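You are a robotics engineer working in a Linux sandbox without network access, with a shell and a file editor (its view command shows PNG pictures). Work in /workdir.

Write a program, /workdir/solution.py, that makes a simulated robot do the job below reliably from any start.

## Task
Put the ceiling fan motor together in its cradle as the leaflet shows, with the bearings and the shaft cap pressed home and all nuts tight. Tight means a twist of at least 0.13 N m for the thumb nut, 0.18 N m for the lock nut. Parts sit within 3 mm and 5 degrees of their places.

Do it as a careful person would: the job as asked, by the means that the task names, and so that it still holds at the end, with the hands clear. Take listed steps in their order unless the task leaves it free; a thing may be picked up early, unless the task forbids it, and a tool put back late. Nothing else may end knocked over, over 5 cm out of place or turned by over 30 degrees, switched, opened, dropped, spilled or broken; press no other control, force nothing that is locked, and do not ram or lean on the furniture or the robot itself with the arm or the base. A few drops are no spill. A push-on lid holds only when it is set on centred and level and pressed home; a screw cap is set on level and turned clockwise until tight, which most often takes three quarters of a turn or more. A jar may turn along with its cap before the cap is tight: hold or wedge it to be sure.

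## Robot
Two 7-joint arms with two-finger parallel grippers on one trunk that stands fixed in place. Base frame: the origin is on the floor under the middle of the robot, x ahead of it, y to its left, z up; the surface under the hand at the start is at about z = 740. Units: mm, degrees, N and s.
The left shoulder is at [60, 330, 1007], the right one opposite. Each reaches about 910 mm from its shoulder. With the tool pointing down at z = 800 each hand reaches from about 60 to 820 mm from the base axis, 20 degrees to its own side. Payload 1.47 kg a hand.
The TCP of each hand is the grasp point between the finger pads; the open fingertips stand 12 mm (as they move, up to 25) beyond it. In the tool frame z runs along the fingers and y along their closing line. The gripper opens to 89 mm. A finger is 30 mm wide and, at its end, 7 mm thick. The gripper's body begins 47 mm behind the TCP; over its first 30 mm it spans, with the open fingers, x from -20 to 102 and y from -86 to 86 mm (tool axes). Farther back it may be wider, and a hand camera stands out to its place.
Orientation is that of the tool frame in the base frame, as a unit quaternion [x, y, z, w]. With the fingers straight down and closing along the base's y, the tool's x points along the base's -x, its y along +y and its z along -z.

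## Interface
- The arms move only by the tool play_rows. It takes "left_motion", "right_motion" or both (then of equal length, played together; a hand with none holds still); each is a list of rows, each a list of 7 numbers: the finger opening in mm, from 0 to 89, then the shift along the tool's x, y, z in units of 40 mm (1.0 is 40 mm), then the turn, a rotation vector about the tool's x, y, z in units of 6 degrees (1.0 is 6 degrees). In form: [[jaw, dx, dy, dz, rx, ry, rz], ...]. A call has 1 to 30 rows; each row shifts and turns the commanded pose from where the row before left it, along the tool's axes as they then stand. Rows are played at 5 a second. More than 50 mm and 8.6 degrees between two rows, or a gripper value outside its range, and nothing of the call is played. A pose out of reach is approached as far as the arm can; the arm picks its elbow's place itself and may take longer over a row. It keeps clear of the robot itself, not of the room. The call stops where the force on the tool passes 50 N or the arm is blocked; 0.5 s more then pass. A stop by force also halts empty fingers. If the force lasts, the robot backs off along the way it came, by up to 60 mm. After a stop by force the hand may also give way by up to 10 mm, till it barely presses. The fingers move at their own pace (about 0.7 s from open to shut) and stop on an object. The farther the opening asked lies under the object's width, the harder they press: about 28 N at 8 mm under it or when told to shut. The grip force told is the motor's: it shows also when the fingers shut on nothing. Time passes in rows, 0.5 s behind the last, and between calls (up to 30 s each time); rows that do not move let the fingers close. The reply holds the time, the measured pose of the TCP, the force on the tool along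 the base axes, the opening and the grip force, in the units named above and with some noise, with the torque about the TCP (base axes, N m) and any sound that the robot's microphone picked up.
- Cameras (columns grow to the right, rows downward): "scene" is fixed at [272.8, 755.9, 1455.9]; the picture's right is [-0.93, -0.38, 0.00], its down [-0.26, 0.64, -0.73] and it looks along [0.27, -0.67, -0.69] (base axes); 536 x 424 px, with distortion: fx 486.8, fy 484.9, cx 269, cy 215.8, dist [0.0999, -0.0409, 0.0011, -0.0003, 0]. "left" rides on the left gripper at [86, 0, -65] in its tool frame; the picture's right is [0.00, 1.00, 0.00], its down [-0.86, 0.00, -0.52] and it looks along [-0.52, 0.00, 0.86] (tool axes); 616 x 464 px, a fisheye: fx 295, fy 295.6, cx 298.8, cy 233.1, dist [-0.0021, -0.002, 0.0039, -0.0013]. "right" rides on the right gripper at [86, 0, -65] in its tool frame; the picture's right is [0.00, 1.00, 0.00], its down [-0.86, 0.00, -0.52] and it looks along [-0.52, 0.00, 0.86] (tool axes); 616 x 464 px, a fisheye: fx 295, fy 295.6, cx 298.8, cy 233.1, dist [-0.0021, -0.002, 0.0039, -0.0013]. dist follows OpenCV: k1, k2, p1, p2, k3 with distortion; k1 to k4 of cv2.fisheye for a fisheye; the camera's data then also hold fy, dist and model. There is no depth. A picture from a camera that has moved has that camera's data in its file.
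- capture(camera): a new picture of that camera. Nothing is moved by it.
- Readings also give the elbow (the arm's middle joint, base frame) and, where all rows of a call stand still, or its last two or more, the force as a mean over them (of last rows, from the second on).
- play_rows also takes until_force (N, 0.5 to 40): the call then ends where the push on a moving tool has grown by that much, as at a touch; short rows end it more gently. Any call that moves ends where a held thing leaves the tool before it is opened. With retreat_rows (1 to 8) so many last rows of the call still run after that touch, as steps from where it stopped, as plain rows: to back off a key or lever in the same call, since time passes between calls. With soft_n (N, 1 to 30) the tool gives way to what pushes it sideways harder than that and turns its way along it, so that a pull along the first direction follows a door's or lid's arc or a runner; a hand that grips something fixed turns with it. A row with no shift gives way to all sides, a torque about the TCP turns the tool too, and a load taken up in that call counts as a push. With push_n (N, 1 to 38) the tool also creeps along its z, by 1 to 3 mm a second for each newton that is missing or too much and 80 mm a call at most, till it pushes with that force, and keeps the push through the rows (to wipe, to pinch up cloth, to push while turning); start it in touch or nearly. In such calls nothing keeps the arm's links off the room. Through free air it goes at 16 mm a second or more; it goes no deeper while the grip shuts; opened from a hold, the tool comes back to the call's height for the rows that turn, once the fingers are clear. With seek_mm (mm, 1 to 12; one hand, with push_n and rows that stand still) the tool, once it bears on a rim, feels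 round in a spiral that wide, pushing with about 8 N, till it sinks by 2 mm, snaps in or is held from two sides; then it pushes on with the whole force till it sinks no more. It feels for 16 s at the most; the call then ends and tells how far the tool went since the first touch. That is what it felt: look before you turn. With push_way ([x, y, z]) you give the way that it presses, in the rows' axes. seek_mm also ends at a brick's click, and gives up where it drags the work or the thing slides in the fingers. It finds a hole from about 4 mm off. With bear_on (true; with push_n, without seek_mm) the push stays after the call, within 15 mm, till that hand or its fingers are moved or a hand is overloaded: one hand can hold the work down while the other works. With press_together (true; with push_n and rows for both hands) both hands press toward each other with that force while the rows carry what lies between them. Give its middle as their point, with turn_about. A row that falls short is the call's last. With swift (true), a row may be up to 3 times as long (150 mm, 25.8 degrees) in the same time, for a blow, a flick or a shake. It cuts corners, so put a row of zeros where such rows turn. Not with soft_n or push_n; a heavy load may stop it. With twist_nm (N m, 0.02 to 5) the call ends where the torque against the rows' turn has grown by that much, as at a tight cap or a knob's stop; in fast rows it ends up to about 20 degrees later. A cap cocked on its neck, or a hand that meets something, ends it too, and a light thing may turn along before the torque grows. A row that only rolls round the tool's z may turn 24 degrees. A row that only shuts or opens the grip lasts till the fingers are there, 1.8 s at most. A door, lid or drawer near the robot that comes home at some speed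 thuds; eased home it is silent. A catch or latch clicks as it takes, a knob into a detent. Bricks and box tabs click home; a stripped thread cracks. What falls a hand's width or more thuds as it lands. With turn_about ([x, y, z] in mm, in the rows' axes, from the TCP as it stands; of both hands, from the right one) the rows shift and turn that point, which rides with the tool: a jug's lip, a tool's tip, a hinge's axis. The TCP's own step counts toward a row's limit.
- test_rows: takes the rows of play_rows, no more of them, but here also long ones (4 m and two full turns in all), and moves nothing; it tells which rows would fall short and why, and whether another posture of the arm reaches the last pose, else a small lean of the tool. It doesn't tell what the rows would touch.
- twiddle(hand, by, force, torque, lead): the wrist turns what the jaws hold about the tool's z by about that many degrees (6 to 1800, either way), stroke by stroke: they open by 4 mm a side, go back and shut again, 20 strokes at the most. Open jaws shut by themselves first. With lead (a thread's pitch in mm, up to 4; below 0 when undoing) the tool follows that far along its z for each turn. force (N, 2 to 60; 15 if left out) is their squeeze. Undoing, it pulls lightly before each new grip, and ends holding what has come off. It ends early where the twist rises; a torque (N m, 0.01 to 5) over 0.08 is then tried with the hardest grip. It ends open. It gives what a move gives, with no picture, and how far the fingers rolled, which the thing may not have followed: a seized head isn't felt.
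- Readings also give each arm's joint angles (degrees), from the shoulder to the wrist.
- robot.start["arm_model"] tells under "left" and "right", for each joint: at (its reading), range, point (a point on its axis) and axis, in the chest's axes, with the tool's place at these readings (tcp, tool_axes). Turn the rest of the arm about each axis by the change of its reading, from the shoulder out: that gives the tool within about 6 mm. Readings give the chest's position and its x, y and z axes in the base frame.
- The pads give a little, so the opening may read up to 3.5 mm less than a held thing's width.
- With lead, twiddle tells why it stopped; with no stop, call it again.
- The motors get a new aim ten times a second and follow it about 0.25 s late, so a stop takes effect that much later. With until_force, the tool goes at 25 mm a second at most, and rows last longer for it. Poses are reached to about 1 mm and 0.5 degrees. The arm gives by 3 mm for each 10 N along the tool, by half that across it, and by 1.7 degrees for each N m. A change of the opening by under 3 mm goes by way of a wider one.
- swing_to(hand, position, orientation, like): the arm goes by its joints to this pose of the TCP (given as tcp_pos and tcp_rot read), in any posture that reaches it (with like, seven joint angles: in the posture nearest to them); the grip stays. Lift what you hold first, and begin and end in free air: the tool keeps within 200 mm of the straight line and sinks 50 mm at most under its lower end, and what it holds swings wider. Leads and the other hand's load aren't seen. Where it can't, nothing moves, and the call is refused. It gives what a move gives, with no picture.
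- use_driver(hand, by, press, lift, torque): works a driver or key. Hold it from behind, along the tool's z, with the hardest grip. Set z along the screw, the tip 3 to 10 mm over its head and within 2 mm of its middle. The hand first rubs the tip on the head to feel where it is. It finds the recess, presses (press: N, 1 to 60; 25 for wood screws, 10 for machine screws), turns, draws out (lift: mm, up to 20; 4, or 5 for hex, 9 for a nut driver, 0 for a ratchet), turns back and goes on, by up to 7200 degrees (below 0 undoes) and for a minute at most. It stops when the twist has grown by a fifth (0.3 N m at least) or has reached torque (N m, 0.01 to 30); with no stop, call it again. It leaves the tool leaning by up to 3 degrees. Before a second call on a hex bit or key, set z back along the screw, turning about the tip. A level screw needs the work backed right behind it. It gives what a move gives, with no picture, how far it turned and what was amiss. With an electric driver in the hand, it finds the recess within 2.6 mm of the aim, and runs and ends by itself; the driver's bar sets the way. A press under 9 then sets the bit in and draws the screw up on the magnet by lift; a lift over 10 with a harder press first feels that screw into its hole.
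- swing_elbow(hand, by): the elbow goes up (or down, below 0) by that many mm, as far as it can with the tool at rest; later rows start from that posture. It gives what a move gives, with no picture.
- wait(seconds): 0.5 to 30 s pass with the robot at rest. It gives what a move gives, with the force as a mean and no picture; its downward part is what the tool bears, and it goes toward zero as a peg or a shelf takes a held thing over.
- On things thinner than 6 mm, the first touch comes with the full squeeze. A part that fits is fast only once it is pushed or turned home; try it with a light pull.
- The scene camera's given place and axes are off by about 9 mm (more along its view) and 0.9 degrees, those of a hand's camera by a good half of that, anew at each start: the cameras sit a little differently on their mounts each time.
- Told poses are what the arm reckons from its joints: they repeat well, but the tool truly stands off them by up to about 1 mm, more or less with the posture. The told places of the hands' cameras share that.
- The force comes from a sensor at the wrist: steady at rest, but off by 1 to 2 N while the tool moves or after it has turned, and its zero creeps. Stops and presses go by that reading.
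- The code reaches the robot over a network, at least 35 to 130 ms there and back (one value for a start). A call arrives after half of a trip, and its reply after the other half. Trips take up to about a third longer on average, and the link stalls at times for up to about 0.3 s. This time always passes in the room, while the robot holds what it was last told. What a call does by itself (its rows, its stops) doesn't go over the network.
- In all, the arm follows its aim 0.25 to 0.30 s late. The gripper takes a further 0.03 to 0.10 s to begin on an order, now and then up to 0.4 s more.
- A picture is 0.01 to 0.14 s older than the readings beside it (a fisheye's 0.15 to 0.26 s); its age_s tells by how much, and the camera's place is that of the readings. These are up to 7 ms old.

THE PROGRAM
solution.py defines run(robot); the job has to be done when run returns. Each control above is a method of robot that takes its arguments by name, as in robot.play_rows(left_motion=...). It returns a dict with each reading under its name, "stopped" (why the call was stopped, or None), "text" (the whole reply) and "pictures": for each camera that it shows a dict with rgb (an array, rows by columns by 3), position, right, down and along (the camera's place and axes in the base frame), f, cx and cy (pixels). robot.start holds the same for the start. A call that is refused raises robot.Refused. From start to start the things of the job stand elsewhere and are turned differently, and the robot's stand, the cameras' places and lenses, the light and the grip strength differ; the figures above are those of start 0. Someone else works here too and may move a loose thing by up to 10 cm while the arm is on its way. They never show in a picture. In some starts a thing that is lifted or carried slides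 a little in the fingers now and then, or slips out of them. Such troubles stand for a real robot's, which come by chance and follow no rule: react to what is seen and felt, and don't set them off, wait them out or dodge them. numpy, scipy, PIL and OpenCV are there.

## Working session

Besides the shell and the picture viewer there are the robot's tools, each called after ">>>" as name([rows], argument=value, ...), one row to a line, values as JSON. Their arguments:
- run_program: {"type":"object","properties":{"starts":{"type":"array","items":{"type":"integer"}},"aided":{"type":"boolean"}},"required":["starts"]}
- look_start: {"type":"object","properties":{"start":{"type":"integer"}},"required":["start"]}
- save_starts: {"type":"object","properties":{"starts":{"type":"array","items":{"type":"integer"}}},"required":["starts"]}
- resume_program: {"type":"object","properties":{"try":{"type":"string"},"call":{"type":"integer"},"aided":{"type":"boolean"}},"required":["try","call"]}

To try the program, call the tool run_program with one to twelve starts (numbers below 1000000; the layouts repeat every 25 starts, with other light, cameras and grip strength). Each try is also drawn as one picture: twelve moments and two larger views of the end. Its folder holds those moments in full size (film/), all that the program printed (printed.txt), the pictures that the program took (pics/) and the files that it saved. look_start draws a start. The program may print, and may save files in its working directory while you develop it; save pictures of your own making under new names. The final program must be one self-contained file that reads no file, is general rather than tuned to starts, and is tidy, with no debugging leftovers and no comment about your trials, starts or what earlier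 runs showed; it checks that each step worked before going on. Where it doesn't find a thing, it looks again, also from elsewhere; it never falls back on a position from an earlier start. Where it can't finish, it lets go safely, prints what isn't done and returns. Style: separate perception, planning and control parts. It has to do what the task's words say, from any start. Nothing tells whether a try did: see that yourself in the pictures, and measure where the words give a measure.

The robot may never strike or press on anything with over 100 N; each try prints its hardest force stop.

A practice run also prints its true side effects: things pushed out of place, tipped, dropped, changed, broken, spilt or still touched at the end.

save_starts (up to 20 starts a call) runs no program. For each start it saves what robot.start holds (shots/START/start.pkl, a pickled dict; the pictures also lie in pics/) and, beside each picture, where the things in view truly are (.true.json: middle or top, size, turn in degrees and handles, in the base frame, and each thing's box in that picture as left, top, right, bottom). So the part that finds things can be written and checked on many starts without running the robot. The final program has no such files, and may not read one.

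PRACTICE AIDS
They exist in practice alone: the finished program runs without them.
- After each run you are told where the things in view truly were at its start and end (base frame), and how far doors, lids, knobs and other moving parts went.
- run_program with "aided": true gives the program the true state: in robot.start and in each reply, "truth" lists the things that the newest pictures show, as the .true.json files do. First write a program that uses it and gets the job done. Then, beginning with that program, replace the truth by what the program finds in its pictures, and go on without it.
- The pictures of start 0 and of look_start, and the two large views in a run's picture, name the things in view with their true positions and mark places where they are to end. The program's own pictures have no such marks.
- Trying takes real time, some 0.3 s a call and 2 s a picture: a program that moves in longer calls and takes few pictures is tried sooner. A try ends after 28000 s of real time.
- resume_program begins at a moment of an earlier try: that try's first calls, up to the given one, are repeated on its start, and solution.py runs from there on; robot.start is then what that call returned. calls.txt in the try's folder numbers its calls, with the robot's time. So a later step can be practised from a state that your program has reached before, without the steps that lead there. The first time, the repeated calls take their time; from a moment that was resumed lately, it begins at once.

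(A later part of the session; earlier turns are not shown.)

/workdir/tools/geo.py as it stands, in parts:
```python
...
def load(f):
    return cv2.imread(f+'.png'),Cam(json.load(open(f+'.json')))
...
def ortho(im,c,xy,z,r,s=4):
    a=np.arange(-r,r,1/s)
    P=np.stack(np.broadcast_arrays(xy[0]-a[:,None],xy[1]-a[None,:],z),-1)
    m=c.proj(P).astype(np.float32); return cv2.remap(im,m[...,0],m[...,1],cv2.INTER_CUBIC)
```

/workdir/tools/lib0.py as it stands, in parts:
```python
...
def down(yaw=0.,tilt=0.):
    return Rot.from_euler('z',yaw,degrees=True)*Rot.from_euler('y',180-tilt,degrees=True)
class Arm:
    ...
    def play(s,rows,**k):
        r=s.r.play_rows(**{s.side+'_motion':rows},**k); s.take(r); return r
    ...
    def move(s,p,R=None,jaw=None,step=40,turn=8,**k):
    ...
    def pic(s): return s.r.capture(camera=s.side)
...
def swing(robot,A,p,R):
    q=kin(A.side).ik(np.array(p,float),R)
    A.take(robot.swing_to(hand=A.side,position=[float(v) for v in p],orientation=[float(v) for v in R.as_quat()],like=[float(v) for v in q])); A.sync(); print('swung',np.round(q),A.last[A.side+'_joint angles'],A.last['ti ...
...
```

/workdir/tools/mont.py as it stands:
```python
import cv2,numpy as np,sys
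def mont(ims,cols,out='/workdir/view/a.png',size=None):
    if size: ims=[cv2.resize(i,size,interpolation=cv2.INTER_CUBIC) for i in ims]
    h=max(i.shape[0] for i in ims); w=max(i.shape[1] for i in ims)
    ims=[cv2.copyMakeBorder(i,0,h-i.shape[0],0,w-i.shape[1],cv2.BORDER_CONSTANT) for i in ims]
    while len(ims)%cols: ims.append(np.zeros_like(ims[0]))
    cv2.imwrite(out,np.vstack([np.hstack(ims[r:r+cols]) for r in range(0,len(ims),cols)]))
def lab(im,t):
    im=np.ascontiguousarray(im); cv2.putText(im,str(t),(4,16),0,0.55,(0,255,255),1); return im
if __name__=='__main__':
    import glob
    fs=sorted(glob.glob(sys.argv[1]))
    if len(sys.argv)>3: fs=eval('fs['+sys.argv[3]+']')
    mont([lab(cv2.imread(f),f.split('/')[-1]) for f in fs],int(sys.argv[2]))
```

View /workdir/view/a.png

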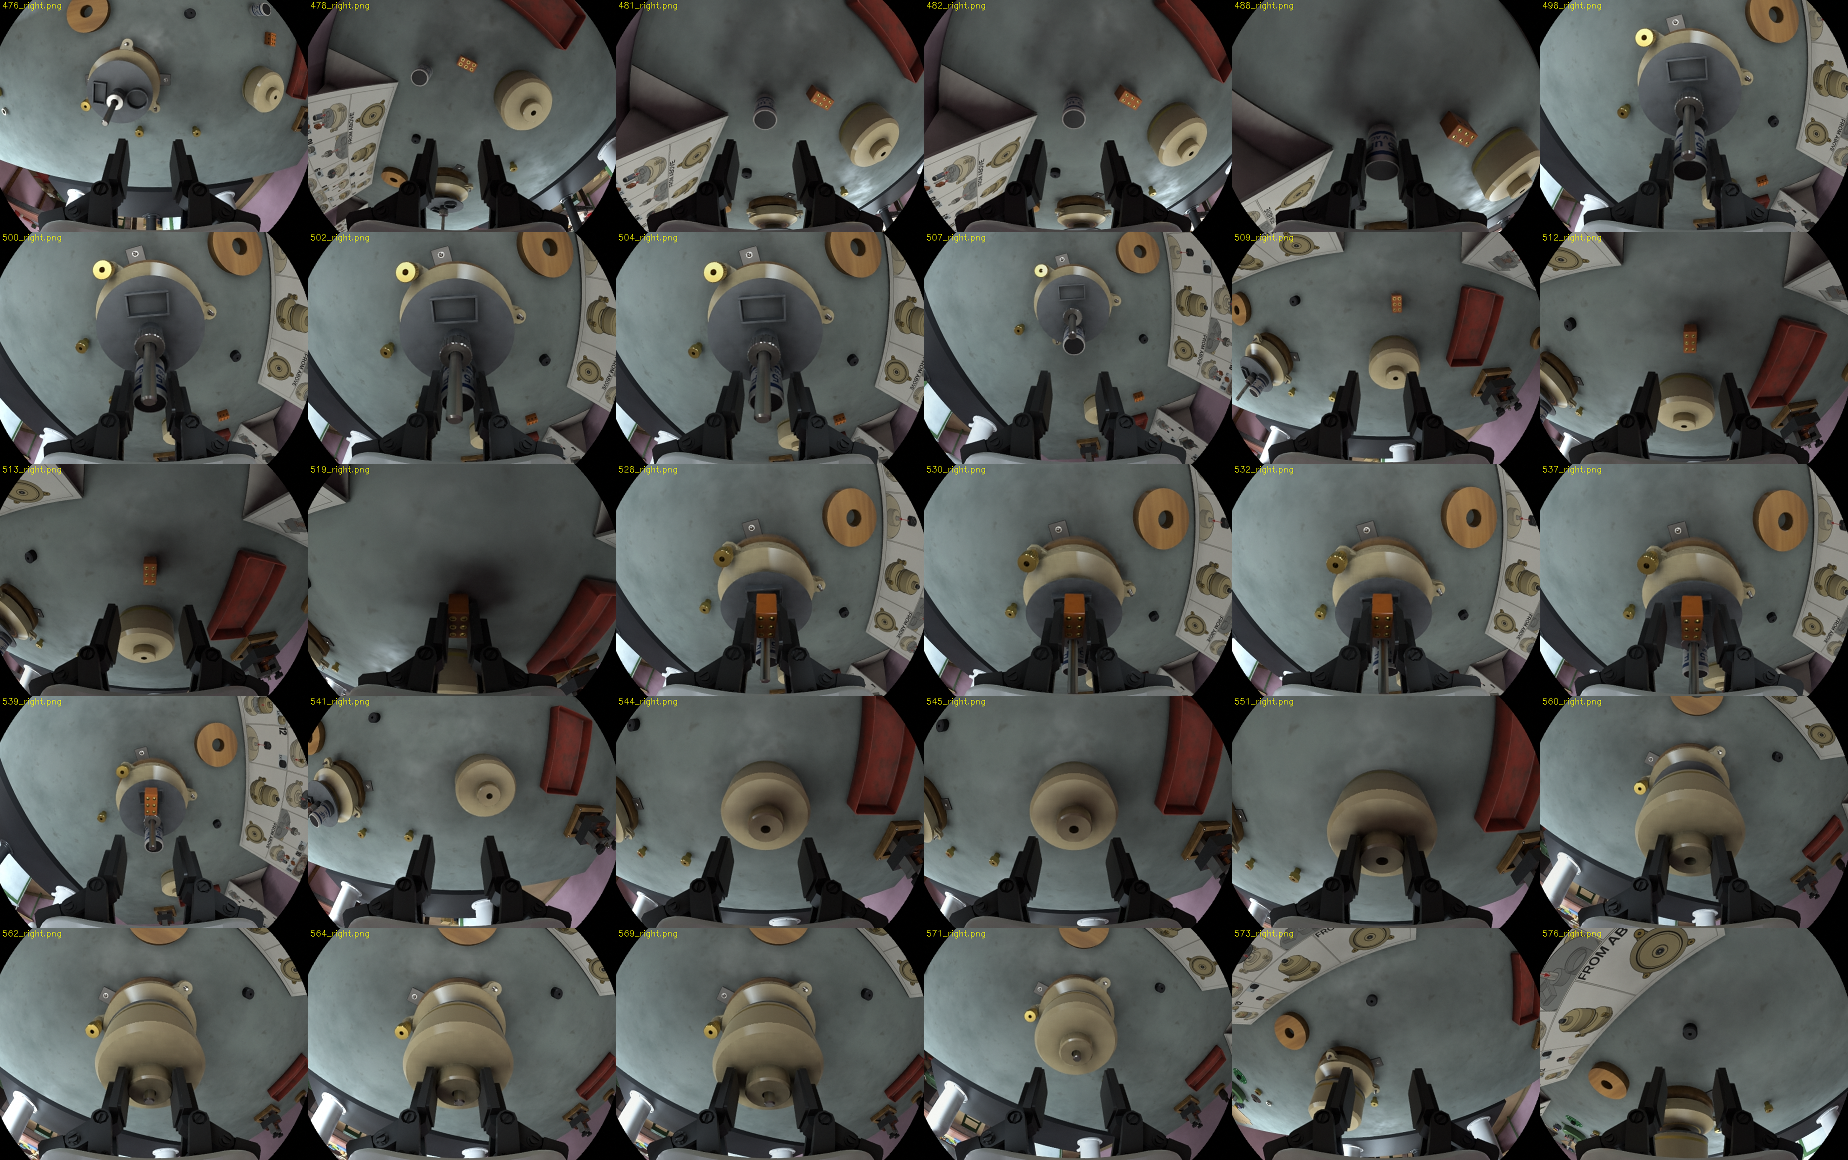

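```bash
cd /workdir; grep -n "" runs/021_start0/calls.txt | sed -n 500,512p | tr '\n' ';'; python3 - <<'EOF'
import sys; sys.path.insert(0,'tools')
from mont import *
from geo import *
def br(o): return np.clip(255*(o/255.)**0.6,0,255).astype(np.uint8)
def grid(o,r,s):
    o=o.copy()
    for k in range(-int(r//10)*10,int(r)+1,10):
        x=int(round((r+k)*s)); cv2.line(o,(x,0),(x,8),(0,255,255),1); cv2.line(o,(0,x),(8,x),(0,255,255),1)
    return o
ims=[]
for f,xy,z,r in (('478',(709,-244),764,30),('481',(709,-244),764,30),('488',(709,-244),764,30),('513',(709,-244),764,30),('476',(582,69),834,60),('500',(582,69),834,60)):
    im,c=load(f'runs/021_start0/pics/{f}_right'); ims.append(grid(br(ortho(im,c,xy,z,r,s=270/r)),r,270/r))
mont(ims,3)
EOF
```

```text
500:500 936.5 s capture;501:501 937.4 s play_rows;502:502 938.2 s play_rows;503:503 939.4 s play_rows;504:504 939.5 s capture;505:505 940.7 s play_rows;506:506 940.8 s capture;507:507 943.0 s play_rows;508:508 943.0 s capture;509:509 944.3 s play_rows;510:510 946.1 s play_rows;511:511 946.2 s capture;512:512 946.3 s capture;
```

View /workdir/view/a.png

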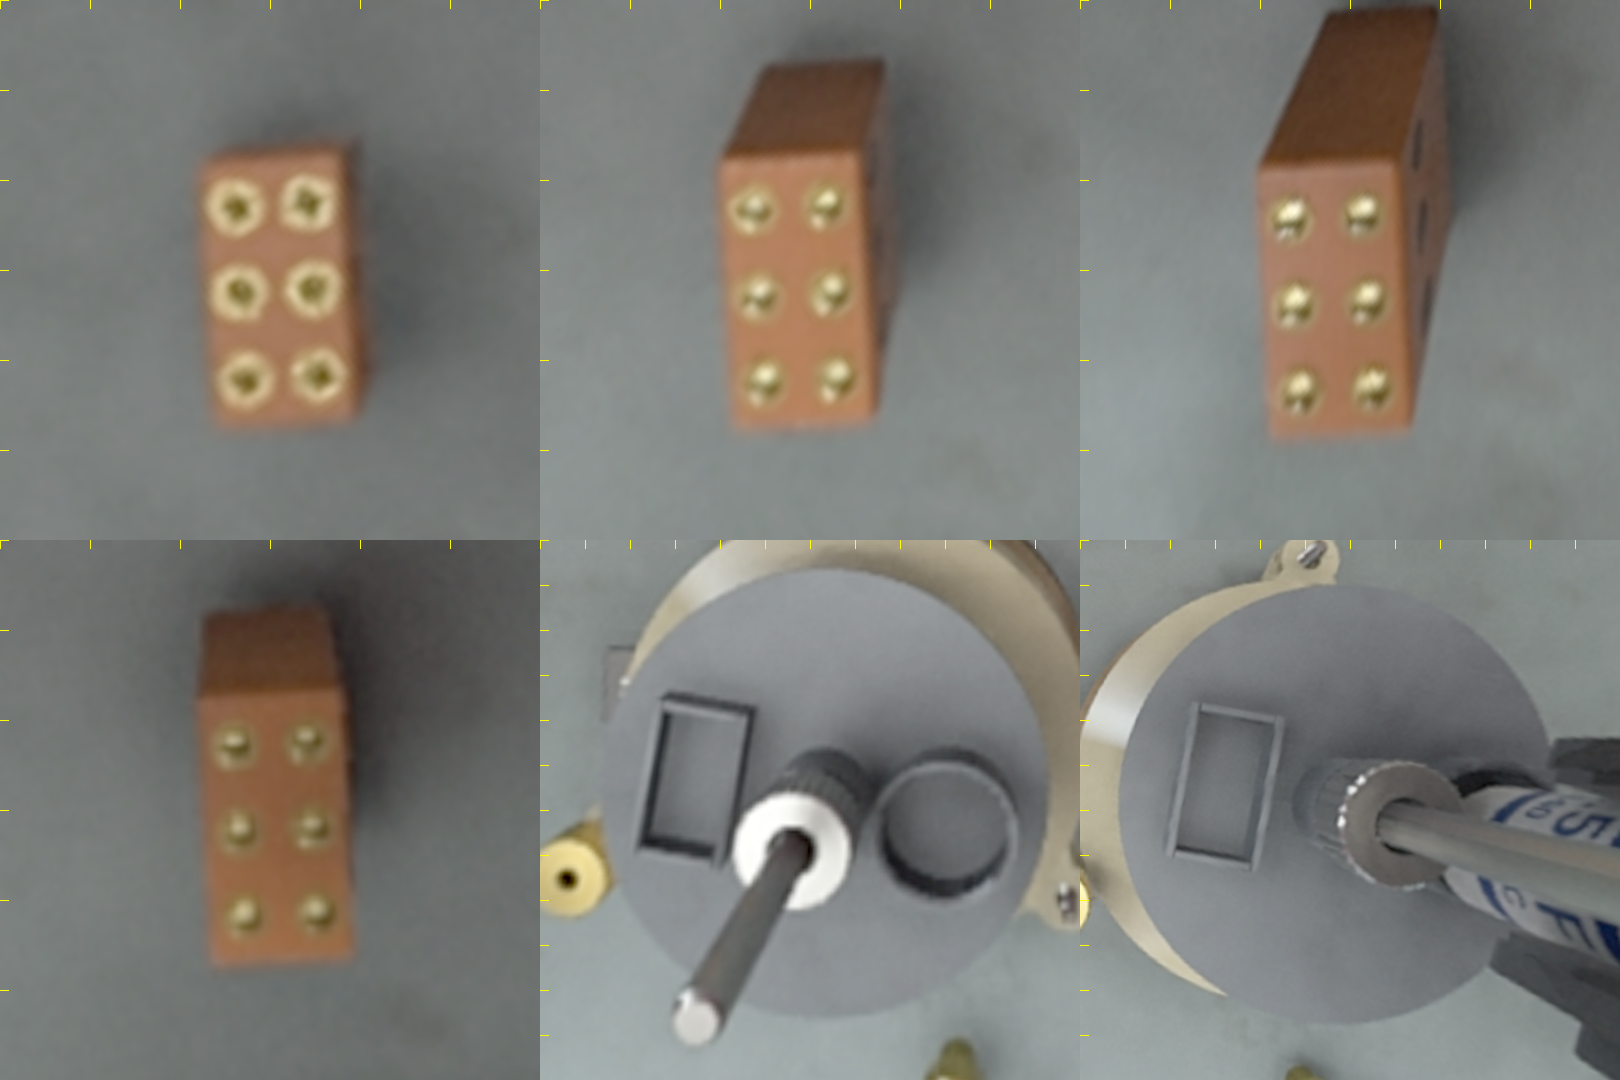

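```bash
cd /workdir; cat tools/lib0.py > solution.py; cat >> solution.py <<'EOF'
import time,json
def run(robot):
    global MODEL
    MODEL=robot.start['arm_model']; t0=time.ctime()
    L=Arm(robot,'left'); R=Arm(robot,'right'); T={}
    def shot(A):
        A.play([[A.jaw,0,0,0,0,0,0]])
        for t in A.pic()['truth']: T[t['name'],tuple(t['centre'])]=t
    swing(robot,L,[400,380,1030],down(180,-31)); swing(robot,R,[400,-380,1030],down(180,-31))
    for A,s in ((L,1),(R,-1)):
        shot(A)
        for x,y in ((660,380),(660,120),(400,120)):
            A.move([x,y*s,1030]); shot(A)
        C=np.array([t for t in T.values() if t['name']=='bottom cover'][0]['centre'][:2])-[9.5,0]
        az=np.degrees(np.arctan2(C[1]-330*s,C[0]-60))+180
        for dy,lean,h in ((0,-31,950),(-100,-10,940),(0,0,930),(100,-10,940)):
            Q=down(az+dy,lean); cam=Q.apply([86,0,-65]); d=Q.apply([-.52,0,.86]); p=np.array([*C,777])-d*(h+cam[2]-777)/-d[2]-cam
            A.move(p,Q); shot(A)
        A.move(A.p+[-60,60*s,40],down(az,-10)); A.move([350,400*s,1030],down(180,-31))
    json.dump(list(T.values()),open('truth.json','w')); print(t0,time.ctime(),R.last['time'])
EOF
```

```text
(no output)
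```

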